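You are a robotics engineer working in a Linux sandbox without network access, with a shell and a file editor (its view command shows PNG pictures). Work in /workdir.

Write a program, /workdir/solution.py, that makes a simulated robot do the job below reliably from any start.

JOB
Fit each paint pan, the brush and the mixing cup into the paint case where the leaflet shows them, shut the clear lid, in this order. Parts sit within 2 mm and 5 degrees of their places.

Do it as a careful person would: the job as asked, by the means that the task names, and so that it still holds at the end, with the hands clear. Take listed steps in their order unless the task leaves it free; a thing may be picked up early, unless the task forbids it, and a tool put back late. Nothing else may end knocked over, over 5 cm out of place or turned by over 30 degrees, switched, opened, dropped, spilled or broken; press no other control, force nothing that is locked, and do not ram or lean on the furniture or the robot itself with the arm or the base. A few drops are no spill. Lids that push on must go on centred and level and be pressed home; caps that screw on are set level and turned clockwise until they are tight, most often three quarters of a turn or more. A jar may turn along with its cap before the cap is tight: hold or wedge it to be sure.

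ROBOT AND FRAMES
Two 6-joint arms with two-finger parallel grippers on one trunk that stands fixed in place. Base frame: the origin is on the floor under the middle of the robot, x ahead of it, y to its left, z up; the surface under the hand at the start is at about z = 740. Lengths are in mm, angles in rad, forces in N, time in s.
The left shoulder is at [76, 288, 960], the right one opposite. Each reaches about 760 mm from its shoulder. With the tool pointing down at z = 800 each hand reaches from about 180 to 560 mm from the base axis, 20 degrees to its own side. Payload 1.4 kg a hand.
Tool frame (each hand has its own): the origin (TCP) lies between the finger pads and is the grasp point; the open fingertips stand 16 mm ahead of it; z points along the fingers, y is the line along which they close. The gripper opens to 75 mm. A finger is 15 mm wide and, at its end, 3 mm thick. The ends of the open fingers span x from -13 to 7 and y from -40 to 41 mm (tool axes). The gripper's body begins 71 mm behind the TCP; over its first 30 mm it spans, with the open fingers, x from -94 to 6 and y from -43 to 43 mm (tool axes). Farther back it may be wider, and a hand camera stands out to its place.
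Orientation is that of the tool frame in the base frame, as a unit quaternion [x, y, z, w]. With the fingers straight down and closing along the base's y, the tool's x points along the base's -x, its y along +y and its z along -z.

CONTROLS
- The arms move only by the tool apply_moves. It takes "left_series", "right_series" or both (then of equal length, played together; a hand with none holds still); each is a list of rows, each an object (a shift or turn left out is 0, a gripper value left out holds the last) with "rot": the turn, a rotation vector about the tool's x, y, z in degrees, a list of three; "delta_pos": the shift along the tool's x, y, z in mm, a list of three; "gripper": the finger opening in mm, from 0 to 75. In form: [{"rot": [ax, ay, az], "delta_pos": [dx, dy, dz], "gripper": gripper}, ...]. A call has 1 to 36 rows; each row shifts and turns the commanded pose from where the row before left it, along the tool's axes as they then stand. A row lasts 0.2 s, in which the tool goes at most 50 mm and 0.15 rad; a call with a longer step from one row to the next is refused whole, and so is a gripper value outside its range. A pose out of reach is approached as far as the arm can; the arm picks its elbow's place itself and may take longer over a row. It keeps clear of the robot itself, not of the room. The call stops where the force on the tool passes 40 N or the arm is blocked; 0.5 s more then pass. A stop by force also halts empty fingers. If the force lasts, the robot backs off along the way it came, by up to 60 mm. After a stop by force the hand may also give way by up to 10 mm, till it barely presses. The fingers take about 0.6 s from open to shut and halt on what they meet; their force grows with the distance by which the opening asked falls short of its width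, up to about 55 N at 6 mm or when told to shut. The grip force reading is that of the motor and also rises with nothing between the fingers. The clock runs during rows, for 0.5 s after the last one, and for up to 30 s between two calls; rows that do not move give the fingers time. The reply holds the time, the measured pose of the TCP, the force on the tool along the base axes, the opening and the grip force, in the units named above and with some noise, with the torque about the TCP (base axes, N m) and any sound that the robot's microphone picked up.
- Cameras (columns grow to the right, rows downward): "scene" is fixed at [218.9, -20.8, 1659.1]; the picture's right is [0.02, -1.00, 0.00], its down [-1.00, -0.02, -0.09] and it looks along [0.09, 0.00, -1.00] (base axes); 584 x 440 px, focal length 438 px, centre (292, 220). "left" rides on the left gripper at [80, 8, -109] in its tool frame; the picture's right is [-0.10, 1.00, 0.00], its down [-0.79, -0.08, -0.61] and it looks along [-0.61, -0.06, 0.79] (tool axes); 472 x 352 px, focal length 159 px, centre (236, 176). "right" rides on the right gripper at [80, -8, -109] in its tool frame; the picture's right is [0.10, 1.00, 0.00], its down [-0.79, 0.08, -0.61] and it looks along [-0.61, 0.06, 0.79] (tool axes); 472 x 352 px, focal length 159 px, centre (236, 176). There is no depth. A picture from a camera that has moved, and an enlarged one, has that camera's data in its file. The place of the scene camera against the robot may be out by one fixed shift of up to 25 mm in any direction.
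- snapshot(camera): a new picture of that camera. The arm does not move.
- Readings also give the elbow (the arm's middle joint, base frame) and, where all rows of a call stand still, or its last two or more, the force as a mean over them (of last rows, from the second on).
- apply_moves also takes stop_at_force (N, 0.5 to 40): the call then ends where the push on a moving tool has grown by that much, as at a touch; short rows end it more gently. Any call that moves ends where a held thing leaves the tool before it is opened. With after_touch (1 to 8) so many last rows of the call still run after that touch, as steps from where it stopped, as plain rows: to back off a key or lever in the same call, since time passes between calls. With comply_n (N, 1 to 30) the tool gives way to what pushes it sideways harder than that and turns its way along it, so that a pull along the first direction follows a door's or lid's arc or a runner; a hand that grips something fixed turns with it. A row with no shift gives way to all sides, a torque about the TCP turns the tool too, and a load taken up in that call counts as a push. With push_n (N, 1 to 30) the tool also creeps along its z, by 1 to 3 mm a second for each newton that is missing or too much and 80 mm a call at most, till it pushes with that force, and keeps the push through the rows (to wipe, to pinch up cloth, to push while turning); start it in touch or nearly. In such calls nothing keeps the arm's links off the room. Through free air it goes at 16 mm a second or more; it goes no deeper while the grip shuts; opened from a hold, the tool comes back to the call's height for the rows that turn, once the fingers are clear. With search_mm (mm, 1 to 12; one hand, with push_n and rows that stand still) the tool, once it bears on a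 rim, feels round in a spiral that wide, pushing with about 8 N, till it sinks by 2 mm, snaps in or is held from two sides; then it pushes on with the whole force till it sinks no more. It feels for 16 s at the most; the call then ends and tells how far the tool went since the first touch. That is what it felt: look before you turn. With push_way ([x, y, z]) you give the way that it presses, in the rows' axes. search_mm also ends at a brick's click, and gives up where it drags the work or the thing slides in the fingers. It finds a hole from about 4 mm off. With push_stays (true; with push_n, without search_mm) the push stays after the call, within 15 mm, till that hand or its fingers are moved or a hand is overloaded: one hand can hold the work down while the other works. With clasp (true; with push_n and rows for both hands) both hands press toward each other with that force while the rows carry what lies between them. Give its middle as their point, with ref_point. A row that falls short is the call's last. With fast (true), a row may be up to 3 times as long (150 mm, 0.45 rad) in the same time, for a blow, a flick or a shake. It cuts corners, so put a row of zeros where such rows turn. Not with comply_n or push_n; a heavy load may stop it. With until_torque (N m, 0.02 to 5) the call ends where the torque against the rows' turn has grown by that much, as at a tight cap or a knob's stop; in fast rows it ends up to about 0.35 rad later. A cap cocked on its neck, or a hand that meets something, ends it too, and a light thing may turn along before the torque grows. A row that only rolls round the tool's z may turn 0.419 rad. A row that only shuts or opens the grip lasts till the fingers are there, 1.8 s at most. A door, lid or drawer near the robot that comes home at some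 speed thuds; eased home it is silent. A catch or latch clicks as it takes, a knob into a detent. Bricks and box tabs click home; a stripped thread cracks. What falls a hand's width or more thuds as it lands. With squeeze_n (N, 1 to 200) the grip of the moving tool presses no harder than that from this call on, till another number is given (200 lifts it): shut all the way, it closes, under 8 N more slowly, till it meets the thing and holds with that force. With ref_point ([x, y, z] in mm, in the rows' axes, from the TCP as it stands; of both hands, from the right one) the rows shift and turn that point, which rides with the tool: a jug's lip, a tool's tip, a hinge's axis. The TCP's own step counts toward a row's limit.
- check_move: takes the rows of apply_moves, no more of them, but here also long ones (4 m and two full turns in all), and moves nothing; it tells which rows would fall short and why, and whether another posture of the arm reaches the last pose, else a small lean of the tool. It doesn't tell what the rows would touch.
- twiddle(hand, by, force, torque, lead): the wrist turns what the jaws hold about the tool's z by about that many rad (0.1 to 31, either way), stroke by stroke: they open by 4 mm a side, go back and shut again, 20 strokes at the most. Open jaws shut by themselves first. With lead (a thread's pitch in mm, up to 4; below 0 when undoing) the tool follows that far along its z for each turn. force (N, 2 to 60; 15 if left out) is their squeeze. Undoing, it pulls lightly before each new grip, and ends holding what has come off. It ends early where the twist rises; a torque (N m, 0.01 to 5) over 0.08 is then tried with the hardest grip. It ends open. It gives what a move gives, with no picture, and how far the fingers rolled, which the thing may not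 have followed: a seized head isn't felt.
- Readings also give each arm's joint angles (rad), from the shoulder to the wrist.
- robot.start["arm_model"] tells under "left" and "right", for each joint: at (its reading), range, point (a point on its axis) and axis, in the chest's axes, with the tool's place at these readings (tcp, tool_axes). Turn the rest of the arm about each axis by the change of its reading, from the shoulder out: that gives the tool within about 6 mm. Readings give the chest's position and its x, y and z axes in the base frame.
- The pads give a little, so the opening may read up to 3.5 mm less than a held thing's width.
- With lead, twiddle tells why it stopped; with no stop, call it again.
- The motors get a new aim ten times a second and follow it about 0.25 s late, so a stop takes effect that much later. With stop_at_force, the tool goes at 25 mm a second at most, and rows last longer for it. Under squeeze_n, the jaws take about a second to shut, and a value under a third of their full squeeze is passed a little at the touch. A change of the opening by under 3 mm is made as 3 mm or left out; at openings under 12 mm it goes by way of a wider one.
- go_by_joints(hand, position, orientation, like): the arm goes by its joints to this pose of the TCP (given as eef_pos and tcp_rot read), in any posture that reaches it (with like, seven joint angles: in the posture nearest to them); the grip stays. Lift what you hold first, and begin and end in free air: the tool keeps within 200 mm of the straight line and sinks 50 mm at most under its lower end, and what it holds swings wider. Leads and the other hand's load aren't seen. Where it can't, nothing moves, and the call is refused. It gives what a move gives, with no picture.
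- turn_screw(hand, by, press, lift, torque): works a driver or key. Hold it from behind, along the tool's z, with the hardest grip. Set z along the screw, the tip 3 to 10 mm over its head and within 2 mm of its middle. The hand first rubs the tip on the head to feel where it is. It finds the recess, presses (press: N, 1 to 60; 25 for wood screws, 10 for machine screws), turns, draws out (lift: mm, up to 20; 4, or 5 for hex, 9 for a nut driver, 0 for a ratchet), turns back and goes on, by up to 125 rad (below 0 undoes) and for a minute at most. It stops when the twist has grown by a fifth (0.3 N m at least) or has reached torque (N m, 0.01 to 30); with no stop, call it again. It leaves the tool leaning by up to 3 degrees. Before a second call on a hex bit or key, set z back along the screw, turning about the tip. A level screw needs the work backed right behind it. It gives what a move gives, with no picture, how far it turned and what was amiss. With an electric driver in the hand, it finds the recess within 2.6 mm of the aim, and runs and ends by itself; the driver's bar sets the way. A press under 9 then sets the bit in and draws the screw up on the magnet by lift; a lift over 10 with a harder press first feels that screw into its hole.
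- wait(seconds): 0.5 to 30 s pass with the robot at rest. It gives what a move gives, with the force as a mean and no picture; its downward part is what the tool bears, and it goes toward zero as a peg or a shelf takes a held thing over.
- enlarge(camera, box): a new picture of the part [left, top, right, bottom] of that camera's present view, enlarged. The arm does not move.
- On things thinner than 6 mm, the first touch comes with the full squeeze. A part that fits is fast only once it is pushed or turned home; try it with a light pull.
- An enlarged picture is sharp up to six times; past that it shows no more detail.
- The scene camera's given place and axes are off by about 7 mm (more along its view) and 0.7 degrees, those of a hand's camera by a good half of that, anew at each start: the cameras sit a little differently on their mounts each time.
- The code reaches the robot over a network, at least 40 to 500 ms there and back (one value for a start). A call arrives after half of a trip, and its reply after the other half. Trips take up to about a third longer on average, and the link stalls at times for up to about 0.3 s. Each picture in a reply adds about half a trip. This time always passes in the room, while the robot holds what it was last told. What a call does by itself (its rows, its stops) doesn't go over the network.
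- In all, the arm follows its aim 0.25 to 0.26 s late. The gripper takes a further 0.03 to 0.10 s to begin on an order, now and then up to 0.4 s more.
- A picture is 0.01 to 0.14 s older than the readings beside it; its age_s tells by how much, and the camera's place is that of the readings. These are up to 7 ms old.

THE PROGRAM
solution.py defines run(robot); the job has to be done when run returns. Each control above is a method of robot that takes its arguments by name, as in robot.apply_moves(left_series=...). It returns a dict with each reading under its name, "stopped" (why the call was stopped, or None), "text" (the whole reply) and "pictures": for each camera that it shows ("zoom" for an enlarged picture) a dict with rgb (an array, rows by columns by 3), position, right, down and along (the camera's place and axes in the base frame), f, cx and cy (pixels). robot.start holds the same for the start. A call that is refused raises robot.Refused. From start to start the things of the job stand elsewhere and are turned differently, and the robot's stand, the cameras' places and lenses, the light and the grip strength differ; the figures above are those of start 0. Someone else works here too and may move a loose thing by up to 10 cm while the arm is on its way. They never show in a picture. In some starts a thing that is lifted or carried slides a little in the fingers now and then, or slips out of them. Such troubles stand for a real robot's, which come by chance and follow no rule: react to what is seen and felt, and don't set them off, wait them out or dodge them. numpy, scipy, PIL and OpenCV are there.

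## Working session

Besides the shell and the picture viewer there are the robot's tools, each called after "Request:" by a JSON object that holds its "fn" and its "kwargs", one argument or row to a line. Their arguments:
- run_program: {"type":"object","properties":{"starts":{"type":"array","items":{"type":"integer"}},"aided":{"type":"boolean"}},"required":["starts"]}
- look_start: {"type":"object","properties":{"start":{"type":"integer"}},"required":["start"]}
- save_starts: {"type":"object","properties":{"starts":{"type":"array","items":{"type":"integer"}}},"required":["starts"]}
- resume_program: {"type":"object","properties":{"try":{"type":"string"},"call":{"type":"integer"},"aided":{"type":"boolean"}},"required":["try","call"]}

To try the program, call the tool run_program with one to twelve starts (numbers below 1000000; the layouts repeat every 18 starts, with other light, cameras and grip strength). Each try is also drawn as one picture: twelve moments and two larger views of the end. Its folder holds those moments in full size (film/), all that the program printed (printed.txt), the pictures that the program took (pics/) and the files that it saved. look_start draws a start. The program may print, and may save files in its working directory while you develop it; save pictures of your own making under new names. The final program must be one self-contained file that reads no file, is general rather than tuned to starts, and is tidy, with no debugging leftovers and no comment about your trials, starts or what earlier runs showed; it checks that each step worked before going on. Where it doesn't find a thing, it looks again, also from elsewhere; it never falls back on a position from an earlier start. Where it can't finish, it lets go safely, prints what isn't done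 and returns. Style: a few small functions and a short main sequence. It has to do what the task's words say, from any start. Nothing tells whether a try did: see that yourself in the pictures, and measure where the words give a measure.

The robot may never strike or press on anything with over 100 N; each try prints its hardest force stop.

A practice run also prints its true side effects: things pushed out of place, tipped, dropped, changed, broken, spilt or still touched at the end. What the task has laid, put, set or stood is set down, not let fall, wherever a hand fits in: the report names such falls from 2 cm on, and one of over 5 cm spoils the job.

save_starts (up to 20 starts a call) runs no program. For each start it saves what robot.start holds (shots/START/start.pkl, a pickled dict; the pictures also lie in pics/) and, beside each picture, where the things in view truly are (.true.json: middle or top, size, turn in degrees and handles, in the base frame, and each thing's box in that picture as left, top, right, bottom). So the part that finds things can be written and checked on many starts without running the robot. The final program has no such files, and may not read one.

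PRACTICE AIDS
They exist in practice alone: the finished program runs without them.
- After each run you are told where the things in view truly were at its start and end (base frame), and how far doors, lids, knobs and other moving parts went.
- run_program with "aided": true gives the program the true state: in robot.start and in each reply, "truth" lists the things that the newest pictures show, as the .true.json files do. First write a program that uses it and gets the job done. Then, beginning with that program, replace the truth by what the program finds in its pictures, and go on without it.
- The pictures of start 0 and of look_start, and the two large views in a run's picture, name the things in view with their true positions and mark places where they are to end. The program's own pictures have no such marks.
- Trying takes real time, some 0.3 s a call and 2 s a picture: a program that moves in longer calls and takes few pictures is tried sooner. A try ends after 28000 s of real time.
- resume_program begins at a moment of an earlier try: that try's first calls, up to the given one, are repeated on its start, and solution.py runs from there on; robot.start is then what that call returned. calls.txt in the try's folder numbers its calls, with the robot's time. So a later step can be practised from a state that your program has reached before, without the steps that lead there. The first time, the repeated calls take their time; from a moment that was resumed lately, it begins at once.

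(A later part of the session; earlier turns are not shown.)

```bash
cd /workdir && ls . src dev && cat src/1_geometry.py src/2_views.py src/3_things.py
```

```text
.:
dev
mk.sh
pics
runs
shots
solution.py
src
start0
view

dev:
S.py
base.py
cal1.pkl
case_views.pkl
e1.py
e2.py
e3.py
e4.py
e5.py
e6.py
e7.py
e8.py
hook.py
kin.py
lg.py
mont.py
rect.py
sv.pkl
t_block.py
t_block2.py
t_cal.py
t_case.py
t_col.py
t_cup.py
t_find.py
t_g.py
t_h.py
t_held.py
t_kin.py
t_leaf.py
t_lf2.py
t_lf3.py
t_lid.py
t_pan.py
t_plan.py
t_r2.py
t_r3.py
t_reach.py
t_rest.py
t_spot.py
t_tab.py
tile.py
v.py
vis.py

src:
1_geometry.py
2_views.py
3_things.py
4_arm.py
5_bench.py
6_survey.py
7_job.py
8_lid.py
"""Fits the paint pans, the brush and the mixing cup into the paint case and shuts its lid.

Places are kept in the case's frame: origin in the middle of its rim, x toward the hinge, z up.
The case is also the target by which each hand camera corrects its arm's readings.
"""
import functools
import itertools
from typing import Callable, NamedTuple

import cv2
import numpy as np
from scipy.spatial.transform import Rotation

X, Y, Z = np.eye(3)
DEG = np.pi / 180
RANDOM = np.random.default_rng(0)


class Trouble(Exception):
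    """A step that did not work."""


# ---------------------------------------------------------------- geometry

def norm(v):
    return float(np.linalg.norm(v))


def cross(a, b):
    return np.array([a[1] * b[2] - a[2] * b[1], a[2] * b[0] - a[0] * b[2], a[0] * b[1] - a[1] * b[0]])


def rot(vector):
    return cv2.Rodrigues(np.asarray(vector, float))[0]


def rotvec(R):
    return Rotation.from_matrix(R).as_rotvec()


def pose(p=(0, 0, 0), R=np.eye(3)):
    T = np.eye(4)
    T[:3, :3], T[:3, 3] = R, p
    return T


def inv(T):
    return pose(-T[:3, :3].T @ T[:3, 3], T[:3, :3].T)


def put(T, points):
    return np.asarray(points, float) @ T[:3, :3].T + T[:3, 3]


def nudge(x):
    """The pose for a shift and a turn, given as six numbers."""
    return pose(x[:3], rot(x[3:6]))


def twist(T):
    return np.r_[T[:3, 3], rotvec(T[:3, :3])]


def spread(shift, height, tilt, yaw):
    """Covariance of a pose from its doubts in mm and degrees."""
    return np.diag(np.square([shift, shift, height, tilt * DEG, tilt * DEG, yaw * DEG]))


def wrap(angle, period=2 * np.pi):
    return (angle + period / 2) % period - period / 2


def angle_about(axis, a, b):
    return np.arctan2(axis @ cross(a, b), a @ b - (axis @ a) * (axis @ b))


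def heading(T):
    return np.arctan2(T[1, 0], T[0, 0])


def grid(xs, ys, zs):
    return np.array(list(itertools.product(xs, ys, zs)), float)


def tilt_of(T):
    return np.arccos(np.clip(T[2, 2], -1, 1))


def downward(yaw=0.0, lean=0.0):
    """Tool axes: fingers down, turned by yaw, then leaning about the line along which they close."""
    return rot(Z * yaw) @ rot(-Y * lean) @ np.diag([-1.0, 1.0, -1.0])


class Chain:
    """Kinematics of one arm in the base frame."""
    JOINTS = [0, 1, 3, 4, 5, 6]

    def __init__(self, model, chest):
        self.at = np.array(model["at"])[self.JOINTS]
        self.range = np.array(model["range"])[self.JOINTS]
        self.point = np.array(model["point"])[self.JOINTS] + chest
        self.axis = np.array([np.divide(model["axis"][j], norm(model["axis"][j])) for j in self.JOINTS])
        self.tool = pose(np.add(model["tcp"], chest), Rotation.from_matrix(np.transpose(model["tool_axes"])).as_matrix())
        self.wrist = self.point[5] + self.axis[5] * ((self.point[4] - self.point[5]) @ self.axis[5])

    def links(self, q):
        turns = (rot(a * d) for a, d in zip(self.axis, q - self.at))
        return list(itertools.accumulate((pose(p - R @ p, R) for p, R in zip(self.point, turns)), np.matmul))

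    def forward(self, q):
        return self.links(q)[-1] @ self.tool

    def jacobian(self, q):
        links = self.links(q)
        tcp = put(links[-1], self.tool[:3, 3])
        axes = [L[:3, :3] @ a for L, a in zip(links, self.axis)]
        return np.array([np.r_[cross(a, tcp - put(L, p)), a] for L, a, p in zip(links, axes, self.point)]).T

    def solve(self, T):
        """Joint angles for a tool pose, or None where the arm is too short."""
        a, p, n = self.axis, self.point, self.axis[1]
        M = T @ inv(self.tool)
        wrist = put(M, self.wrist)
        waist = angle_about(a[0], self.wrist - p[0], wrist - p[0])
        back = rot(-a[0] * waist)
        wrist, R = back @ (wrist - p[0]) + p[0], back @ M[:3, :3]
        c, s = n @ a[5], n @ cross(a[4], a[5])
        swing = np.sign(s) * np.arcsin(np.clip(n @ R @ a[5] / np.hypot(c, s), -1, 1)) - np.arctan(c / s)
        pitch = angle_about(n, rot(a[4] * swing) @ a[5], R @ a[5])
        span = wrist - rot(n * pitch) @ (self.wrist - p[3]) - p[1]
        upper, fore = p[2] - p[1], p[3] - p[2]
        cosine = (span @ span - upper @ upper - fore @ fore) / (2 * norm(upper) * norm(fore))
        if abs(cosine) >= 1:
            return None
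        bend = angle_about(n, upper, fore)
        elbow = np.sign(bend) * np.arccos(cosine) - bend
        shoulder = angle_about(n, upper + rot(n * elbow) @ fore, span)
        roll = angle_about(a[5], a[4], (rot(n * pitch) @ rot(a[4] * swing)).T @ R @ a[4])
        middle = self.range.mean(1)
        return middle + wrap(self.at + [waist, shoulder, elbow, pitch - shoulder - elbow, swing, roll] - middle)


# ---------------------------------------------------------------- pictures

def edge(a, b, dark, step=2.0, trim=1.5):
    """Rows of point, direction and way to the dark side along a straight edge."""
    a, d = np.array(a, float), np.subtract(b, a)
    shares = np.linspace(trim, norm(d) - trim, max(2, int(norm(d) / step))) / norm(d)
    return np.array([[a + s * d, d / norm(d), dark] for s in shares])


def frame(x0, x1, y0, y1, z, sign, step=2.0):
    """Edges of a level rectangle that is bright inside (sign 1) or outside (-1)."""
    return np.concatenate([edge((x, y0, z), (x, y1, z), s * sign * X, step) for x, s in ((x0, -1), (x1, 1))]
                          + [edge((x0, y, z), (x1, y, z), s * sign * Y, step) for y, s in ((y0, -1), (y1, 1))])


def ring(centre, radius, sign, n=48):
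    angles = np.arange(n) * 2 * np.pi / n
    out = np.column_stack([np.cos(angles), np.sin(angles), np.zeros(n)])
    return np.stack([centre + radius * out, np.cross(Z, out), sign * out], 1)


def sample(image, uv, outside=0):
    return cv2.remap(image, uv.astype("f4"), None, cv2.INTER_LINEAR, borderValue=outside)


class View:
    """A picture with its camera's pose, and a mask of what in it is not hidden."""

    def __init__(self, picture, camera):
        self.rgb, self.camera = cv2.GaussianBlur(picture["rgb"].astype("f4"), (0, 0), 0.6), camera
        self.f, self.centre = picture["f"], np.array([picture["cx"], picture["cy"]]) - 0.5
        self.free = np.ones(self.rgb.shape[:2], "f4")
        self.free[:3] = self.free[-3:] = self.free[:, :3] = self.free[:, -3:] = 0
        r, g, b = self.rgb.transpose(2, 0, 1)
        total = r + g + b + 30
        self.tone = {"white": self.rgb.min(2), "blue": 400 * (b - r) / total, "purple": 500 * (np.minimum(r, b) - g) / total,
                     "teal": 200 * (g + b - 2 * r) / total, "red": 200 * (2 * r - g - b) / total}

    def pixels(self, points):
        P = put(inv(self.camera), points)
        return self.f * P[..., :2] / np.maximum(P[..., 2:], 1.0) + self.centre

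    def scale(self, point):
        return self.f / norm(self.camera[:3, 3] - point)

    def colours(self, points):
        return sample(self.rgb, self.pixels(points).reshape(1, -1, 2)).reshape(np.shape(points))

    def on_plane(self, uv, z):
        rays = np.column_stack([(np.atleast_2d(uv) - self.centre) / self.f, np.ones(len(np.atleast_2d(uv)))])
        rays = rays @ self.camera[:3, :3].T
        return self.camera[:3, 3] + rays * ((z - self.camera[2, 3]) / np.minimum(rays[:, 2:], -1e-3))

    def shows(self, points, free=None):
        return sample(self.free if free is None else free, self.pixels(points)[None])[0] > 0.99

    def without(self, bodies, free=None):
        """The mask less what these convex bodies cover."""
        free = (self.free if free is None else free).copy()
        for points in bodies:
            if put(inv(self.camera), points)[:, 2].min() > 5:
                cv2.fillConvexPoly(free, cv2.convexHull(self.pixels(points).round().astype("i4")), 0)
        return free

    def steps(self, tone, T, edges, reach, free):
        """For each edge point the picture's normal and how far off the step from bright to dark lies."""
        P = put(T, edges[:, 0])
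        uv = self.pixels(P)
        along = self.pixels(P + 0.1 * edges[:, 1] @ T[:3, :3].T) - uv
        along /= np.maximum(np.linalg.norm(along, axis=1), 1e-9)[:, None]
        n = along[:, ::-1] * [1, -1]
        n *= np.sign(((self.pixels(P + 0.1 * edges[:, 2] @ T[:3, :3].T) - uv) * n).sum(1))[:, None]
        ks = np.arange(-int(reach) - 2, int(reach) + 3)
        line = uv[:, None] + ks[None, :, None] * n[:, None]
        profile = sum(sample(self.tone[tone], line + s * along[:, None]) for s in (-1, 0, 1)) / 3
        slope = (profile[:, :-2] - profile[:, 2:]) / 2
        mid = slope[:, 1:-1]
        peak = (mid >= slope[:, :-2]) & (mid >= slope[:, 2:]) & (mid > 4)
        i, k = np.arange(len(P)), np.argmax(peak * mid * np.exp(-(ks[2:-2] / reach) ** 2), 1)
        a, b, c = slope[i, k], slope[i, k + 1], slope[i, k + 2]
        offset = ks[k + 2] + 0.5 * (a - c) / np.minimum(a - 2 * b + c, -1e-6)
        seen = self.shows(P, free)
        return n[seen], np.where(peak[i, k], offset, 99.0)[seen], edges[seen, 0]

    def fit(self, tone, guess, edges, doubt, reaches, start=None, free=None):
        """Pose at which the edges lie on the picture's, the share of them that do, and its covariance."""
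        x = np.r_[np.zeros(6) if start is None else twist(inv(guess) @ start), 0.0]
        prior = np.diag([0, 0, 0, 0, 0, 0, 20.0])
        prior[:6, :6] = np.linalg.inv(doubt)
        for reach in np.maximum(2, reaches):
            T = guess @ nudge(x)
            n, offset, points = self.steps(tone, T, edges(inv(T) @ self.camera[:, 3]), reach, free)
            if len(n) < 16:
                return guess, 0.0, doubt
            uv = self.pixels(put(T, points))
            moved = [self.pixels(put(guess @ nudge(x[:6] + 1e-4 * d), points)) for d in np.eye(6)]
            J = np.column_stack([((m - uv) * n).sum(1) * 1e4 for m in moved] + [np.ones(len(n))])
            offset, step = offset - x[6], np.zeros(7)
            for k in range(2, 7):
                weight = (offset < 50) / (1 + ((offset - J @ step) * k / reach) ** 2)
                information = (J.T * weight) @ J + prior
                step = np.linalg.solve(information, (J.T * weight) @ offset - prior @ x)
            x = x + step
        return guess @ nudge(x), np.mean(abs(offset - J @ step) < 1.0), np.linalg.inv(information)[:6, :6]

    def likely(self, image, guess, doubt, points, signs, free, n=2500):
        """The poses, best first, at which the picture's values at the points agree most with the signs."""
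        xs, signs = RANDOM.multivariate_normal(np.zeros(6), doubt, n), signs - signs.mean()
        for k in range(5):
            turns = Rotation.from_rotvec(xs[:, 3:]).as_matrix()
            uv = self.pixels(put(guess, points @ turns.transpose(0, 2, 1) + xs[:, None, :3]))
            values, seen = sample(image, uv), sample(free, uv)
            values = seen * (values - (values * seen).sum(1, keepdims=True) / (seen.sum(1, keepdims=True) + 1e-6))
            scores = values @ signs / (np.linalg.norm(values, axis=1) + 10) / norm(signs)
            order = np.argsort(-scores)[:n // 25]
            best, xs = xs[order], np.repeat(xs[order], 25, 0)
            xs[np.arange(len(xs)) % 25 > 0] += RANDOM.multivariate_normal(np.zeros(6), doubt / 3 ** (k + 1.5), len(best) * 24)
        return [guess @ nudge(x) for x in best], scores.max()


# ---------------------------------------------------------------- the paint set (mm)

TABLE, FLOOR = -16.0, -6.5
POCKETS = [pose([20.0, 98.0 - 28 * i, FLOOR], rot(Z * np.pi / 2)) for i in range(8)]
CUP_SEAT, BRUSH_SEAT = pose([-23.0, -86.0, FLOOR]), pose([-23.0, 27.2, 2.0], rot(-Z * np.pi / 2))
HOLLOWS = [(1.5, 38.5, P[1, 3] - 12.5, P[1, 3] + 12.5) for P in POCKETS] + [(-43, -4, -54, 110.5), (-43, -4, -110.5, -58)]
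CASE_EDGES = np.concatenate([frame(*hollow, 0, -1, 2.5) for hollow in HOLLOWS] + [frame(-46, 46, -120, 120, 0, 1, 4)])
LID_OPEN, CATCH, TAB = 130 * DEG, 2.5 * DEG, (-102, 0, 8)
LABEL_EDGES = frame(-88, -58, 40, 110, 12.5, 1)
COLOURS = {"red": (1.29, 0.42, 0.41), "orange": (1.5, 0.81, 0.38), "yellow": (1.58, 1.34, 0.38),
           "green": (0.43, 0.99, 0.54), "blue": (0.42, 0.61, 1.22), "purple": (0.76, 0.47, 0.99),
           "brown": (0.7, 0.5, 0.39), "black": (0.39, 0.38, 0.39), "cup": (0.28, 0.72, 0.72),
           "table": (1.0, 0.95, 0.85), "case": (0.52, 0.6, 0.72)}
PAINTS = list(COLOURS)[:8]
PARTS = PAINTS + ["brush", "cup"]

SHEET = pose(R=rot(-Y * 60 * DEG)) @ pose(5.5 * X)
DRAWING = SHEET @ pose([43.5, -126.4, 0], 0.575 * np.eye(3))
PRINTED = [(55, -70, 55, -183), (36, -68, 36, -185), (24, -68, 24, -185), (71, 73, 48, -17), (54, 80, 33, -5),
           (186, 180, 175, 120), (177, 187, 165, 130), (197, 82, 194, 55), (191, -54, 185, -80), (191, -120, 177, -183),
           (126, 121, 126, 111), (69, 160, 69, 130), (92, 195, 82, 165), (287, 195, 287, 60)]
BLANK = [(148, 195, 148, -195), (238, 195, 238, -195), (292, 40, 292, -195), (18, 195, 12, 150), (20, 100, 12, 20),
         (100, 90, 130, 85), (124, -5, 112, -42), (45, -44, 15, -36), (212, 165, 200, 120), (212, -135, 200, -185),
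         (125, 178, 112, 145), (130, 50, 128, 10)]


def lid_pose(angle):
    return pose([48, 0, 0], rot(Y * angle))


def pan_edges(eye, sunk=0.0):
    """The paint's outline: its foot on the sides that face the eye, its top on the others."""
    edges = frame(-10.5, 10.5, -16.5, 16.5, 14.0, -1, 1.0)
    edges[(edges[:, 2] * (eye[:3] - edges[:, 0])).sum(1) > 0, 0, 2] = 14.7
    return edges


def cup_edges(eye, sunk=0.0):
    edges = ring(np.zeros(3), 16, 1, 72)
    edges[:, 0, 2] = np.where(edges[:, 2] @ eye[:3] > 16, 0.4 + sunk, 15.6)
    return edges


def brush_edges(eye, sunk=0.0):
    """The outline of the red handle."""
    toward = eye[:3] * [0, 1, 1] / norm(eye[1:3])
    side, rows = cross(X, toward), []
    for x in np.arange(-37.0, 78, 2):
        radius = np.interp(x, [-39, -25, 73, 79], [4.5, 6, 6, 4])
        rows += [[x * X + s * radius * side, X, s * side] for s in (-1, 1)]
    for a in np.linspace(-0.8, 0.8, 9):
        rows.append([-39 * X + 4.5 * (toward * np.cos(a) + side * np.sin(a)), side, -X])
        rows.append([79 * X + 4 * (toward * np.cos(a) * np.sign(79 - eye[0]) + side * np.sin(a)), side, X])
    return np.array(rows)


class Kind(NamedTuple):
    """What is known of a kind of part, in its own frame."""
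    low: tuple
    high: tuple
    edges: Callable
    tone: str
    patch: np.ndarray
    loose: tuple
    grips: tuple
    tip: tuple
    turns: int
    squeeze: float
    lead: tuple

    def corners(self, T, margin=0.0):
        return put(T, grid(*zip(np.subtract(self.low, margin), np.add(self.high, margin))))

    def grip(self, turn, lean, up):
        return pose(self.tip + (up + 7 * abs(np.sin(lean * DEG))) * Z, downward(turn * DEG, lean * DEG)) @ pose(-16 * Z)


PAN = Kind((-12, -18, 0), (12, 18, 15), pan_edges, "white", grid([-6, 0, 6], [-10, 0, 10], [15]),
           (1, 1, 1), ((0, 36), (90, 24)), (0, 0, 6), 2, 20, (-4, 6, 0))
CUP = Kind((-16, -16, 0), (16, 16, 16), cup_edges, "teal", grid([-6, 0, 6], [-6, 0, 6], [12]),
           (1, 1, 1e-3), ((0, 32),), (0, 0, 6), 12, 10, (-7, 0, 0))
BRUSH = Kind((-79, -6, -6), (79, 6, 6), brush_edges, "red", grid(np.linspace(-30, 70, 9), [0], [0]),
             (1e-3, 1, 1), ((0, 12), (180, 12)), (20, 0, -3), 1, 20, (0, 0, 0))


def kind_of(name):
    return {"cup": CUP, "brush": BRUSH}.get(name, PAN)


def lying(kind, xy, yaw):
    return pose([*xy[:2], TABLE - kind.low[2]], rot(Z * yaw))


def colour_costs(colour):
    """How unlike each known colour this one is, whatever the shade it lies in."""
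    miss = np.log(np.asarray(colour) + 0.15) - np.log(np.array(list(COLOURS.values())) + 0.15)
    return np.linalg.norm(miss - 0.6 * miss.mean(1, keepdims=True), axis=1)


def colour_name(view, kind, T, free):
    points = put(T, kind.patch)
    around = view.colours(ring(T[:3, 3], 40, 1)[:, 0]).mean(1)
    if not view.shows(points, free).any():
        return None
    colour = np.median(view.colours(points[view.shows(points, free)]), 0)
    return list(COLOURS)[np.argmin(colour_costs(colour / max(np.percentile(around, 70), 60)))]


def refine(view, kind, guess, doubt, reach, free=None, sunk=0.0):
    """The part's pose by its edges, starting within reach mm of them, with its colour's name and the share that fit."""
    reaches, loose = reach * view.scale(guess[:3, 3]) * np.array([1, 1, 0.6, 0.35, 0.2, 0.1, 0.1]), np.r_[1, 1, 1, kind.loose]
    T, share, _ = view.fit(kind.tone, guess, lambda eye: kind.edges(eye, sunk), doubt * np.outer(loose, loose), reaches, free=free)
    colour = colour_name(view, kind, T, free)
    return T, ("brush" if kind is BRUSH and colour == "red" else colour), share


def blobs(view, free, kind):
    """Poses at which patches of about the right size and tone lie on the table, the best fitting first."""
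    levels, height, least, most = {
        PAN.tone: (-np.arange(30, 150, 10), -1.5, (17, 28), (25, 38)),
        CUP.tone: ((45, 70, 95), -8, (26, 28), (40, 70)),
        BRUSH.tone: ((60, 90, 120), -10, (8, 105), (26, 140))}[kind.tone]
    tone, found = view.tone[kind.tone] * np.sign(levels[0]), []
    for level in levels:
        for outline in cv2.findContours(((tone > level) * (free > 0)).astype("u1"), cv2.RETR_LIST, cv2.CHAIN_APPROX_NONE)[0]:
            if len(outline) >= 16:
                xy = view.on_plane(outline[:, 0], height)[:, :2].astype("f4")
                centre, size, turn = cv2.minAreaRect(xy)
                size = np.add(size, 0.7 / view.scale([*centre, 0]))
                if (least < np.sort(size)).all() and (np.sort(size) < most).all() and cv2.contourArea(xy) > 0.55 * size.prod():
                    yaw = turn * DEG + np.pi / 2 * ((size[0] > size[1]) != (kind is BRUSH))
                    found.append((norm(np.sort(size) - np.add(least, most) / 2), lying(kind, centre, yaw)))
    poses = []
    for _, T in sorted(found, key=lambda f: f[0]):
        if all(norm(T[:3, 3] - other[:3, 3]) > 12 for other in poses):
            poses.append(T)
    return poses


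def bristles_first(view, T):
    """The brush's pose from that of its handle's middle: the dark end of the two is the bristles'."""
    options = [T @ pose(R=rot(Z * turn)) @ pose([-20, 0, 0]) for turn in (0, np.pi)]
    across = grid([-68, -65, -62], np.arange(-12, 13), [0])
    light = [sample(view.tone["white"], view.pixels(put(P, across))[None]).reshape(3, -1).mean(0) + 20 for P in options]
    return options[np.argmin([row[7:-7].min() / min(row[:3].mean(), row[-3:].mean()) for row in light])]


def spot(view, free):
    """The parts that the view shows lying on the table: name -> (pose, pixels to a mm)."""
    found = {}
    for kind in (PAN, CUP, BRUSH):
        for T in blobs(view, free, kind):
            T = bristles_first(view, T) if kind is BRUSH else T
            T, name, share = refine(view, kind, T, spread(3, 1, 0.5, 5), 4, free)
            if name in PARTS and kind_of(name) is kind and share > max(0.75, found.get(name, (0, 0, 0))[2]):
                found[name] = (lying(kind, T[:3, 3], heading(T)), view.scale(T[:3, 3]), share)
    return {name: entry[:2] for name, entry in found.items()}


def find_case(view, doubt, free):
    """Where the case seems to lie in a view whose camera pose is in doubt, with covariance, or None."""
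    scale = view.scale(np.zeros(3))
    starts, reach = [np.eye(4)], min(3 * np.sqrt(doubt[:3, :3].diagonal().max()), 6) + 1
    if reach > 6:
        inside = grid(np.linspace(-36, 33, 4), np.linspace(-102, 102, 9), [0])
        outside = np.r_[grid([-56, 58], np.linspace(-80, 80, 8), [0]), grid(np.linspace(-30, 30, 5), [-128, 128], [0])]
        signs = np.r_[np.ones(len(inside)), -np.ones(len(outside))]
        blue = cv2.GaussianBlur(view.tone["blue"], (0, 0), 5 * scale)
        starts = view.likely(blue, np.eye(4), doubt, np.r_[inside, outside], signs, free)[0][:60:2]
    best = (None, 0.0, None)
    for start in starts:
        reaches = reach * scale * np.array([1, 1, 0.7, 0.5, 0.3, 0.1, 0.1])
        best = max(best, view.fit("white", np.eye(4), lambda eye: CASE_EDGES, doubt, reaches, start, free), key=lambda f: f[1])
        if best[1] > 0.85:
            break
    enough = best[1] > 0.6 and view.shows(put(best[0], CASE_EDGES[:, 0]), free).sum() > 100
    return (best[0], best[2]) if enough else None


def find_lid(view):
    """The lid's angle by its purple label, or None."""
    inside = grid([-85, -73, -61], np.linspace(44, 106, 8), [12.5])
    outside = np.r_[grid([-93, -53], np.linspace(44, 106, 8), [12.5]), grid([-80, -66], [35, 115], [12.5])]
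    angles, scores = np.arange(0, 132) * DEG, []
    for angle in angles:
        a, b = (sample(view.tone["purple"], view.pixels(put(lid_pose(angle), points))[None])[0] for points in (inside, outside))
        scores.append(np.percentile(a, 35) - np.percentile(b, 75) + 0.2 * (a.mean() - b.mean()))
    T, share, _ = view.fit("purple", lid_pose(angles[np.argmax(scores)]), lambda eye: LABEL_EDGES,
                           np.diag(np.square([0.3, 1, 0.1, 1e-4, 4 * DEG, 1e-4])), (8, 5, 3, 2))
    return rotvec(T[:3, :3])[1] if max(scores) > 12 and share > 0.45 else None


def match_print(view, T, dark, blank, blur, doubt, n):
    """The leaflet's pose near T at which the picture is dark and blank at these points, and how well that agrees."""
    light = cv2.GaussianBlur(view.tone["white"], (0, 0), blur * view.scale(put(T, dark.mean(0))))
    poses, score = view.likely(light, T, doubt, np.r_[dark, blank], np.r_[-np.ones(len(dark)), np.ones(len(blank))], view.free, n)
    return poses[0], score


def find_leaflet(view):
    """The rough pose of the leaflet's foot, or None."""
    dark, blank = (put(SHEET, np.concatenate([edge((*s[:2], 0), (*s[2:], 0), Z, 8, 0)[:, 0] for s in strokes]))
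                   for strokes in (PRINTED, BLANK))
    T, _ = match_print(view, pose([150, 0, TABLE]), dark, blank, 5, spread(70, 2, 0.3, 8), 15000)
    T, score = match_print(view, T, dark, blank, 2, spread(3, 2, 0.4, 1), 1000)
    return T if score > 0.6 else None


def find_drawing(view, T):
    """The leaflet's exact pose by its drawing of the case from above, or None."""
    dark = put(DRAWING, grid([-38, -9, 7, 20, 33], [P[1, 3] for P in POCKETS], [0]))
    blank = put(DRAWING, np.r_[grid([-53, 58], range(-110, 111, 20), [0]), grid([-35, -12, 12, 35], [-118, 118], [0]),
                               grid([12, 28], range(-84, 85, 28), [0])])
    rough, _ = match_print(view, T, dark, blank, 1.5, spread(15, 3, 0.5, 3), 8000)
    edges = CASE_EDGES[abs(CASE_EDGES[:, 0, :2] / [46, 120]).max(1) < 1] @ DRAWING[:3, :3].T + np.outer(X, DRAWING[:3, 3])
    reaches = view.scale(put(T, DRAWING[:3, 3])) * np.array([4, 3, 2, 1, 1, 1])
    T, share, _ = view.fit("white", T, lambda eye: edges, spread(15, 3, 0.7, 3), reaches, rough)
    return T if share > 0.7 else None


def read_leaflet(view, T):
    """The colours drawn in the pockets, from left to right, or None unless each shows plainly."""
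    places = put(T @ DRAWING, np.array([P[:3, 3] * [1, 1, 0] + grid(range(-12, 13, 4), [-6, 0, 6], [0]) for P in POCKETS]))
    paper = np.median(view.colours(put(T @ DRAWING, grid([-52, 75, 95], range(-110, 111, 20), [0]))), 0)
    seen, known = 1.5 * np.percentile(view.colours(places), 30, axis=1) / paper, np.array([COLOURS[name] for name in PAINTS])
    seen, known = (colours - colours.min(1, keepdims=True) for colours in (seen, known))
    order = np.min([np.linalg.norm(seen[:, None] - veil * known, axis=2) for veil in (0.45, 0.6, 0.8, 1)], 0).argmin(1)
    return [PAINTS[i] for i in order] if len(set(order)) == len(PAINTS) else None
```

```bash
cd /workdir && cat src/4_arm.py src/5_bench.py
```

```text
# ---------------------------------------------------------------- an arm

def hand_bodies(opening):
    """The fingers, the gripper's body and its motor as convex bodies in the tool frame."""
    fingers = [np.r_[grid([-8, 7.5], [s * (opening / 2 + 1.5), s * (opening / 2 + 4.5)], [16.5]),
                     grid([-90, 8], [s * (opening / 2 + 1.5), s * (opening / 2 + 23)], [-63])] for s in (-1, 1)]
    return fingers + [grid([-108, 8], [-62, 62], [-95, -60]), grid([-75, -10], [-32, 32], [-120, -95])]


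@functools.cache
def hand_points(opening):
    """Points on the fingers, the body, the wrist and the camera in the tool frame, and the extra room each needs."""
    rows, half = [], max(43, opening / 2 + 24)
    for z in (16, 12, 6, 0, -7, -14, -24, -34, -44, -54):
        back, thick = np.interp(z, [-54, -44, -34, 16], [-97, -72, -57, -7]), np.interp(z, [-63, -24, -4, 16], [22, 12, 6.5, 3.5])
        rows.append(grid(np.linspace(back, 6.5, 3 - int(back / 14)), np.outer([-1, 1], [opening / 2, opening / 2 + thick]).ravel(), [z]))
    rows += [grid(np.linspace(-105, 7, 8), np.linspace(-half, half, 6), [-62, -95]),
             grid([70, 88, 105], [-24, 0, 24], [-140, -105]), grid([10, 30, 50], [-12, 12], [-120])]
    rows += [ring(np.array([-44, 0, z]), 32 if z > -200 else 50, 1, 10)[:, 0] for z in range(-115, -290, -25)]
    points = np.concatenate(rows)
    return points, np.clip(-0.06 * points[:, 2], 0, 5)


def camera_pose(picture):
    axes = np.column_stack([picture["right"], picture["down"], picture["along"]])
    return pose(picture["position"], Rotation.from_matrix(axes).as_matrix())


class Arm:
    """One arm, with a running estimate of how its true pose differs from its readings."""
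    BASE, OFFSET, SAG, PLAY, MOUNT, LOCAL = (slice(0, 4), slice(4, 10), slice(10, 14), slice(14, 17),
                                             slice(17, 20), slice(20, 26))
    DOUBT = np.r_[8, 8, 3, np.r_[1, 1, 1.5, 1.5, 2.5, 2.5, 2.5, 0.7, 0.7, 2, 3, [0.15] * 3, [0.5] * 3, [0.12] * 6] * DEG]
    SPARE = np.array([[0.1, -0.1], [0.1, -0.1], [0.55, -0.1], [0.1, -0.1], [0.1, -0.1], [0.1, -0.1]])

    def __init__(self, robot, side, origin):
        self.robot, self.side, self.origin = robot, side, np.array(origin, float)
        self.sign, self.parked, self.visited = 1 if side == "left" else -1, False, []
        self.chain = Chain(robot.start["arm_model"][side], robot.start["chest position"])
        self.fix, self.doubt = np.zeros(26), np.diag(self.DOUBT ** 2)
        self.note(robot.start)
        self.command, self.looked_from, self.way = self.read, self.q, np.ones(6)
        self.mount = inv(self.read) @ camera_pose(robot.start["pictures"][side])
        self.lag = {way: way * np.array([0.35, 1.1, 0.6, 0.6, 0.6, 0.5]) * DEG for way in (-1, 1)}

    def note(self, reply):
        value = lambda name: reply[f"{self.side}_{name}"]
        self.read = pose(value("eef_pos"), Rotation.from_quat(value("tcp_rot")).as_matrix())
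        self.opening, self.reply = value("opening"), reply
        q = np.array(value("joint angles"))[Chain.JOINTS]
        J, T = self.chain.jacobian(q), self.chain.forward(q)
        miss = np.r_[self.read[:3, 3] - T[:3, 3], rotvec(self.read[:3, :3] @ T[:3, :3].T)]
        weight = np.array([4e-5] * 3 + [1] * 3)
        self.q = q + np.linalg.solve((J.T * weight) @ J + np.eye(6), (J.T * weight) @ miss)

    def nearness(self, q):
        return np.exp(-(norm(q - self.looked_from) / 0.3) ** 2)

    def tool(self, q=None, fix=None, way=None):
        """The true pose of the tool at these joint readings."""
        q, fix, way = (own if given is None else given for given, own in ((q, self.q), (fix, self.fix), (way, self.way)))
        links = self.chain.links(q)
        weight_at = put(links[-1], self.chain.wrist - 50 * Z)
        true = q + fix[self.OFFSET] + fix[self.LOCAL] * self.nearness(q)
        true[:3] += fix[self.PLAY] * way[:3]
        true[1:5] += fix[self.SAG] * [(L[:3, :3] @ a) @ cross(Z, weight_at - put(L, p)) / 300 for L, a, p
                                      in zip(links[1:5], self.chain.axis[1:5], self.chain.point[1:5])]
        return pose(fix[:3], rot(Z * fix[3])) @ pose(-self.origin) @ self.chain.forward(true)

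    def camera(self, fix=None):
        return self.tool(fix=fix) @ self.mount @ pose(R=rot((self.fix if fix is None else fix)[self.MOUNT]))

    def joints(self, T, way=None):
        """Joint readings at which the tool truly has this pose, or None if that is out of easy reach."""
        asked = pose(self.origin) @ T
        q = self.chain.solve(asked)
        q = self.chain.solve(pose([-25, 0, 0]) @ asked) if q is None else q
        for _ in range(3):
            if q is not None:
                q = self.chain.solve(self.chain.forward(q) @ inv(self.tool(q, way=way)) @ T)
        return q if self.easy(q) else None

    def easy(self, q, spare=1.0):
        low, high = (self.chain.range + spare * self.SPARE).T
        return q is not None and (low < q).all() and (q < high).all()

    def strain(self, q):
        """Grows as the joints near the ends of their ranges."""
        low, high = (self.chain.range + self.SPARE).T
        return 3 * np.exp(-np.minimum(q - low, high - q) / 0.3).sum()

    def bearing(self, point):
        return np.arctan2(*(point + self.origin - self.chain.point[0])[1::-1])

    def line(self, a, b):
        """Joint angles on the way from a to b, along which the tool's height changes evenly if it can."""
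        shares = np.linspace(0, 1, int(abs(b - a).max() / 0.035) + 2)[1:]
        heights = np.interp(shares, [0, 1], [self.chain.forward(q)[2, 3] for q in (a, b)])
        plain, level = [a + (b - a) * s for s in shares], []
        for q, height in zip(plain, heights):
            T = self.chain.forward(q)
            level.append(self.chain.solve(pose(Z * (height - T[2, 3])) @ T))
            if not self.easy(level[-1], 0.6):
                return plain
        return level

    def send(self, aims, extra=(), **options):
        """Commands these joint angles one after the other."""
        rows, self.heard = [], ""
        for aim in aims:
            T = self.chain.forward(aim)
            step, self.command = twist(inv(self.command) @ T), T
            n = int(max(norm(step[:3]) / 45, norm(step[3:]) / 0.14)) + 1
            rows += [{"delta_pos": (step[:3] @ rot(step[3:] * k / n) / n).tolist(), "rot": (step[3:] / n / DEG).tolist()}
                     for k in range(n)]
        rows += extra
        for first in range(0, len(rows), 36):
            self.note(self.robot.apply_moves(**{f"{self.side}_series": rows[first:first + 36]}, **options))
            self.heard += self.reply["text"]
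            if self.reply["stopped"]:
                why = self.reply["stopped"]
                self.resume()
                raise Trouble(f"the {self.side} arm was stopped: {why}")

    def resume(self):
        """After a stop, makes the commanded pose known again."""
        self.command, like = self.read, np.insert(self.q, 2, 0).tolist()
        try:
            self.note(self.robot.go_by_joints(hand=self.side, position=self.read[:3, 3].tolist(), like=like,
                                              orientation=Rotation.from_matrix(self.read[:3, :3]).as_quat().tolist()))
        except self.robot.Refused:
            pass

    def travel(self, legs, learn=0.0, **options):
        """Goes along legs of (joint angles, mm a row), leading each joint by the lag that its friction gives it."""
        q, aims, slid = self.q, [], np.zeros(6)
        for goal, pace in legs:
            way = np.where(abs(goal - q) > 0.1 * DEG, np.sign(goal - q), self.way)
            lag = np.where(way > 0, self.lag[1], self.lag[-1])
            motion = self.chain.jacobian(q) @ (goal - q)
            n = int(max(norm(motion[:3]), 250 * norm(motion[3:]), 150 * abs(goal - q).max()) / pace) + 1
            aims += [q + (goal - q) * k / n + lag for k in range(int((way == self.way).all()), n + 1)]
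            slid = slid * (way == self.way) + abs(goal - q)
            q, self.way = goal, way
        self.send(aims, [{}], **options)
        for way in (-1, 1):
            taught = learn * (self.way == way) * (slid > 0.5 * DEG)
            self.lag[way] += taught * np.clip(q - self.q, -DEG, DEG)

    def aim(self, T, way=None):
        q = self.joints(T, way)
        if q is None:
            raise Trouble("a pose is out of reach")
        return q

    def follow(self, poses, pace):
        self.travel([(self.aim(T), pace) for T in poses])

    def lower(self, T, rise=12.0):
        """Comes down to a pose with a run-up for every joint, which makes the stop repeatable."""
        run = self.aim(T) - self.aim(pose(rise * Z) @ T)
        moves = abs(run) > 0.25 * DEG
        way = np.where(moves, np.sign(run), 1.0)
        low = self.aim(T, way)
        back = low - way * np.maximum(abs(run), 0.8 * DEG)
        self.travel([(back, 10), (np.where(moves, back, low), 2.5), (low, 2.5)], learn=0.4)

    def grip(self, opening, squeeze=10):
        if abs(opening - self.opening) > 1.5:
            self.send([], [{"gripper": float(opening)}, {}], squeeze_n=squeeze)
        return self.opening

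    def picture(self, at=None, half=80.0):
        """A view from the hand, enlarged so that it shows half mm to each side of a point if one is given."""
        if at is None:
            picture = self.robot.snapshot(camera=self.side)["pictures"][self.side]
        else:
            whole = self.robot.start["pictures"][self.side]
            size, P = np.array(whole["rgb"].shape[1::-1]), put(inv(self.camera()), at)
            reach = size * np.clip(whole["f"] * half / max(P[2], 1) / size[0], 1 / 12, 1 / 2)
            middle = np.clip(whole["f"] * P[:2] / max(P[2], 1) + [whole["cx"], whole["cy"]], reach, size - reach)
            picture = self.robot.enlarge(camera=self.side, box=np.r_[middle - reach, middle + reach].tolist())["pictures"]["zoom"]
        view = View(picture, self.camera())
        view.free = view.without([put(self.tool(), body) for body in hand_bodies(self.opening)])
        return view

    def calibrate(self, view, covered=()):
        """Corrects the estimate, and the view's pose, by the case if the view shows it."""
        near = self.nearness(self.q)
        fade = np.ones(26)
        fade[self.LOCAL] = near
        self.fix, self.looked_from = self.fix * fade, self.q
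        self.doubt = self.doubt * np.outer(fade, fade) + np.diag((1 - fade ** 2) * self.DOUBT ** 2)
        H = self.sensitivity()
        doubt = H @ self.doubt @ H.T + spread(0.5, 0.5, 0.1, 0.1)
        found = find_case(view, doubt, view.without(covered))
        if found is None:
            return False
        view.camera, before = inv(found[0]) @ view.camera, self.fix
        for _ in range(3):
            H = self.sensitivity()
            gain = self.doubt @ H.T @ np.linalg.inv(H @ self.doubt @ H.T + found[1] + spread(0.15, 0.15, 0.03, 0.03))
            self.fix = before + gain @ (twist(view.camera @ inv(self.camera())) + H @ (self.fix - before))
        self.doubt = self.doubt - gain @ H @ self.doubt
        return True

    def sensitivity(self):
        back = inv(self.camera())
        return np.array([twist(self.camera(self.fix + 1e-4 * d) @ back) for d in np.eye(26)]).T * 1e4

    def measure_fingers(self, views):
        """Sets the camera's place on the hand by where the open fingertips show in views from different poses."""
        tips = np.array([[6.0, s * (self.opening / 2 + 1.8), 15.5] for s in (-1, 1)])
        light, view = np.max([v.rgb.max(2) for v in views], 0), views[0]
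        mount = self.mount @ pose(R=rot(self.fix[self.MOUNT]))
        dark = cv2.morphologyEx((light < 0.55 * np.median(light[:40]) + 15).astype("u1"), cv2.MORPH_OPEN, np.ones((3, 3)))
        labels, rays = cv2.connectedComponents(dark)[1], []
        for tip in tips:
            inside = put(inv(mount), tip + [-8, 0, -25])
            u, v = (view.f * inside[:2] / inside[2] + view.centre).astype(int)
            rows, columns = np.nonzero((labels == labels[v, u]) & (dark > 0))
            if len(rows) < 500:
                return False
            apex = np.array([columns[rows <= rows.min() + 2].mean(), rows.min()])
            rays.append(mount[:3, :3] @ np.r_[(apex - view.centre) / view.f, 1])
        depths = np.linalg.lstsq(np.column_stack([-rays[0], rays[1]]), tips[1] - tips[0], rcond=None)[0]
        place = np.mean(tips - depths[:, None] * rays, 0)
        if norm(place - self.mount[:3, 3]) > 12:
            return False
        self.mount[:3, 3] = place
        return True


# ---------------------------------------------------------------- the bench, and ways through it

CARRY = 20.0
LEANS = (0, -12, 12, -22, 22, -30, 30, -36, 36, 42)
WALLS = [((-46, -120, TABLE), (46, 120, FLOOR)), ((-4, -120, TABLE), (50, 120, 0)), ((-46, -120, TABLE), (-43, 120, 0)),
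         ((-46, 110, TABLE), (0, 120, 0)), ((-46, -120, TABLE), (0, -54, 0)), ((-33, 35, TABLE), (-13, 41, 3))]
WOODWORK = [((x - 20, y - 19, TABLE), (x + 20, y + 19, -10)) for x in (-41.5, 41.5) for y in (-114, 114)] + [
    ((-139, -64, TABLE), (-111, 24, -11)), ((-135, -62, TABLE), (-115, -54, 4)), ((-135, 14, TABLE), (-115, 22, 4))]
TOP = ((-232, -560), (400, 560))


class Room:
    """Boxes to keep clear of, each given by a frame and two corners in it."""

    def __init__(self, boxes):
        self.frames = np.array([inv(T @ pose(np.add(low, high) / 2)) for T, low, high in boxes])
        self.halves = np.array([[np.subtract(high, low) / 2] for _, low, high in boxes])

    def distances(self, points):
        inside = points @ self.frames[:, :3, :3].transpose(0, 2, 1) + self.frames[:, None, :3, 3]
        return (abs(inside) - self.halves).max(2)

    def gap(self, points, extra=0.0):
        return (self.distances(points) - extra).min()

    def beside(self, points):
        """The gap to all but the first box, which is the table."""
        return self.distances(points)[1:].min()

    def hand_gap(self, T, opening, load=None):
        points, extra = hand_points(2 * round(opening / 2))
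        gap = self.gap(put(T, points), extra)
        return gap if load is None else min(gap, self.gap(put(T, load)))


class Bench:
    """The two arms, and what is known of the things before them."""

    def __init__(self, robot):
        self.robot, self.origin = robot, find_origin(robot)
        self.arms = [Arm(robot, side, self.origin) for side in ("left", "right")]
        self.parts, self.sharpness, self.seats, self.last_seen, self.done = {}, {}, {}, {}, set()
        self.lid, self.leaflet, self.held = LID_OPEN, None, None

    def room(self, without=(), lid=None):
        own, base = np.eye(4), pose(-self.origin)
        boxes = [(own, (-900, -900, -99), (900, 900, TABLE)), (base, (-300, -430, 812), (163, 430, 908))]
        boxes += [(own, *corners) for corners in WALLS + WOODWORK]
        boxes += [(T, kind_of(name).low, kind_of(name).high) for name, T in self.parts.items() if name not in without]
        if "lid" not in without:
            hinged = lid_pose(self.lid if lid is None else lid)
            boxes += [(hinged, (-96, -122, -1), (0, 122, 14)), (hinged, (-104, -22, 2), (-90, 22, 14))]
        if self.leaflet is None:
            return Room(boxes + [(pose([80, 0, TABLE]) @ SHEET, (0, -400, -200), (305, 400, 0))])
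        return Room(boxes + [(self.leaflet @ SHEET, (-10, -216, -150), (310, 216, 4))])

    def covers(self):
        """What hides the table or could be taken for a part, as convex bodies."""
        return [put(self.leaflet @ SHEET, grid([0, 305], [-212, 212], [0])),
                put(lid_pose(self.lid), LABEL_EDGES[:, 0])] + [grid(*zip(*corners)) for corners in WOODWORK]

    def calibrate(self, arm, view):
        near = [kind_of(name).corners(T, 1.0) for name, T in self.parts.items() if norm(T[:2, 3]) < 220]
        held = [kind_of(self.held[0]).corners(arm.tool() @ self.held[1], 4.0)] if self.held else []
        return arm.calibrate(view, near + held)

    def notice(self, view):
        """Notes the loose parts that the view shows, unless a sharper one has shown them there."""
        for name, (T, sharpness) in spot(view, view.without(self.covers())).items():
            known = self.parts.get(name)
            on_table = (TOP[0] < T[:2, 3]).all() and (T[:2, 3] < TOP[1]).all()
            if not on_table or name in self.done or self.held and name == self.held[0]:
                continue
            if known is None or sharpness > self.sharpness[name] or norm(T[:3, 3] - known[:3, 3]) > 25:
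                self.parts[name], self.sharpness[name] = T, sharpness

    def forget(self, name):
        self.last_seen[name] = self.parts.pop(name)[:3, 3]

    def go(self, arm, goal):
        """Takes the arm to these joint angles, round what is in the way, once the other is out of its way."""
        for other in self.arms:
            if other is not arm:
                self.park(other)
        self.drive(arm, goal)

    def park(self, arm):
        if not arm.parked:
            self.drive(arm, arm.aim(pose(np.array([300, 400 * arm.sign, 980]) - self.origin, downward())))
            arm.parked = True

    def drive(self, arm, goal):
        load = None
        if self.held:
            kind = kind_of(self.held[0])
            load = put(self.held[1], grid(*(np.linspace(a, b, int((b - a) / 13) + 2) for a, b in zip(kind.low, kind.high))))
        arm.parked = False
        for stretch in route(arm, goal, self.room(), load):
            arm.travel([(q, 22) for q in stretch], learn=0.3)
        if abs(arm.q - goal).max() > 5 * DEG:
            arm.resume()
            raise Trouble("the arm did not arrive")

    def look(self, arm, points, distance, normal=Z):
        """Goes to where the hand's camera sees the points, and takes a picture."""
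        arm.grip(75)
        self.go(arm, vantage(arm, self.room(), np.array(points, float), distance, normal))
        arm.visited.append(arm.q)
        return arm.picture()


def find_origin(robot):
    """Where the case stands in the base frame, by the first pictures."""
    guess, found = np.array([470.0, 0.0, 740 - TABLE]), []
    for picture in robot.start["pictures"].values():
        view = View(picture, pose(-guess) @ camera_pose(picture))
        case = find_case(view, spread(80, 12, 2.5, 5), view.free)
        found += [case[0][:3, 3] * [1, 1, 0]] if case else []
    if not found:
        raise Trouble("the paint case is not in sight")
    return guess + np.median(found, 0)


def route(arm, goal, room, load):
    """Stretches of joint angles that lead to the goal in free air; a load is kept low if that can be done."""
    gap = lambda q: room.hand_gap(arm.tool(q), arm.opening, load)
    least = min(7.0, gap(arm.q) - 1.5, gap(goal) - 1.5)

    def clear(a, b):
        line = arm.line(a, b)
        return line if all(gap(q) > least for q in line[::4] + line) else None

    direct = clear(arm.q, goal)
    if direct:
        return [direct]
    ends, trees = np.array([arm.tool(q)[:3, 3] for q in (arm.q, goal)]), ([], [])
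    length = lambda q: np.linalg.norm(arm.tool(q)[:3, 3] - ends, axis=1).sum() + 40 * (norm(q - arm.q) + norm(q - goal))
    for rise in (40, 120, 200) if load is None else (0, 0, 10, 60, 150):
        vias = []
        for _ in range(120):
            T = arm.tool(arm.q + RANDOM.uniform() * (goal - arm.q))
            shift = [*RANDOM.normal(0, RANDOM.choice([20, 60, 120]), 2), ends[:, 2].max() - T[2, 3] + RANDOM.uniform(0, rise)]
            q = arm.joints(pose(T[:3, 3] + shift, rot(RANDOM.normal(0, [0.12, 0.12, 0.4])) @ T[:3, :3]))
            vias += [q] if q is not None and gap(q) > 12 else []
        for q in sorted(vias, key=length)[:40]:
            first, last = clear(arm.q, q), clear(q, goal)
            if first and last:
                return [first, last]
            for own, line in enumerate((first, last)):
                if line:
                    trees[own].append((q, line))
                    for other, rest in sorted(trees[1 - own], key=lambda node: norm(node[0] - q))[:2]:
                        middle = clear(other, q) if own else clear(q, other)
                        if middle:
                            return [rest, middle, line] if own else [line, middle, rest]
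    raise Trouble("no free way")


def vantage(arm, room, points, distance, normal):
    """Joint angles from which the camera sees most of the points, face on, and not from where it has looked before."""
    view, centre, options = View(arm.robot.start["pictures"][arm.side], arm.mount), points.mean(0), []
    free = view.without(hand_bodies(75))
    for _ in range(1200):
        R = downward(arm.bearing(centre) + RANDOM.uniform(-1.8, 1.8), RANDOM.uniform(-0.3, 1.0))
        R = rot(cross(-Z, rot(Z * arm.bearing(centre)) @ X) * -RANDOM.uniform(-0.7, 0.1)) @ R
        ray = R @ arm.mount[:3, :3] @ [RANDOM.uniform(-0.8, 0.8), RANDOM.uniform(-0.7, 0), 1]
        T = pose(centre - distance * RANDOM.uniform(0.9, 1.15) * ray / norm(ray) - R @ arm.mount[:3, 3], R)
        q = arm.chain.solve(pose(arm.origin) @ T)
        if arm.easy(q, 1.5):
            stale = max([np.exp(-(norm(q - old) / 0.7) ** 2) for old in arm.visited], default=0)
            seen = view.shows(put(inv(T), points), free).mean()
            options.append((seen - 0.7 * normal @ ray / norm(ray) - 0.4 * stale - 0.06 * norm(q - arm.q), T))
    for _, T in sorted(options, key=lambda option: -option[0]):
        if room.hand_gap(T, 75) > 25 and arm.joints(T) is not None:
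            return arm.joints(T)
    raise Trouble("no place to look from")
```

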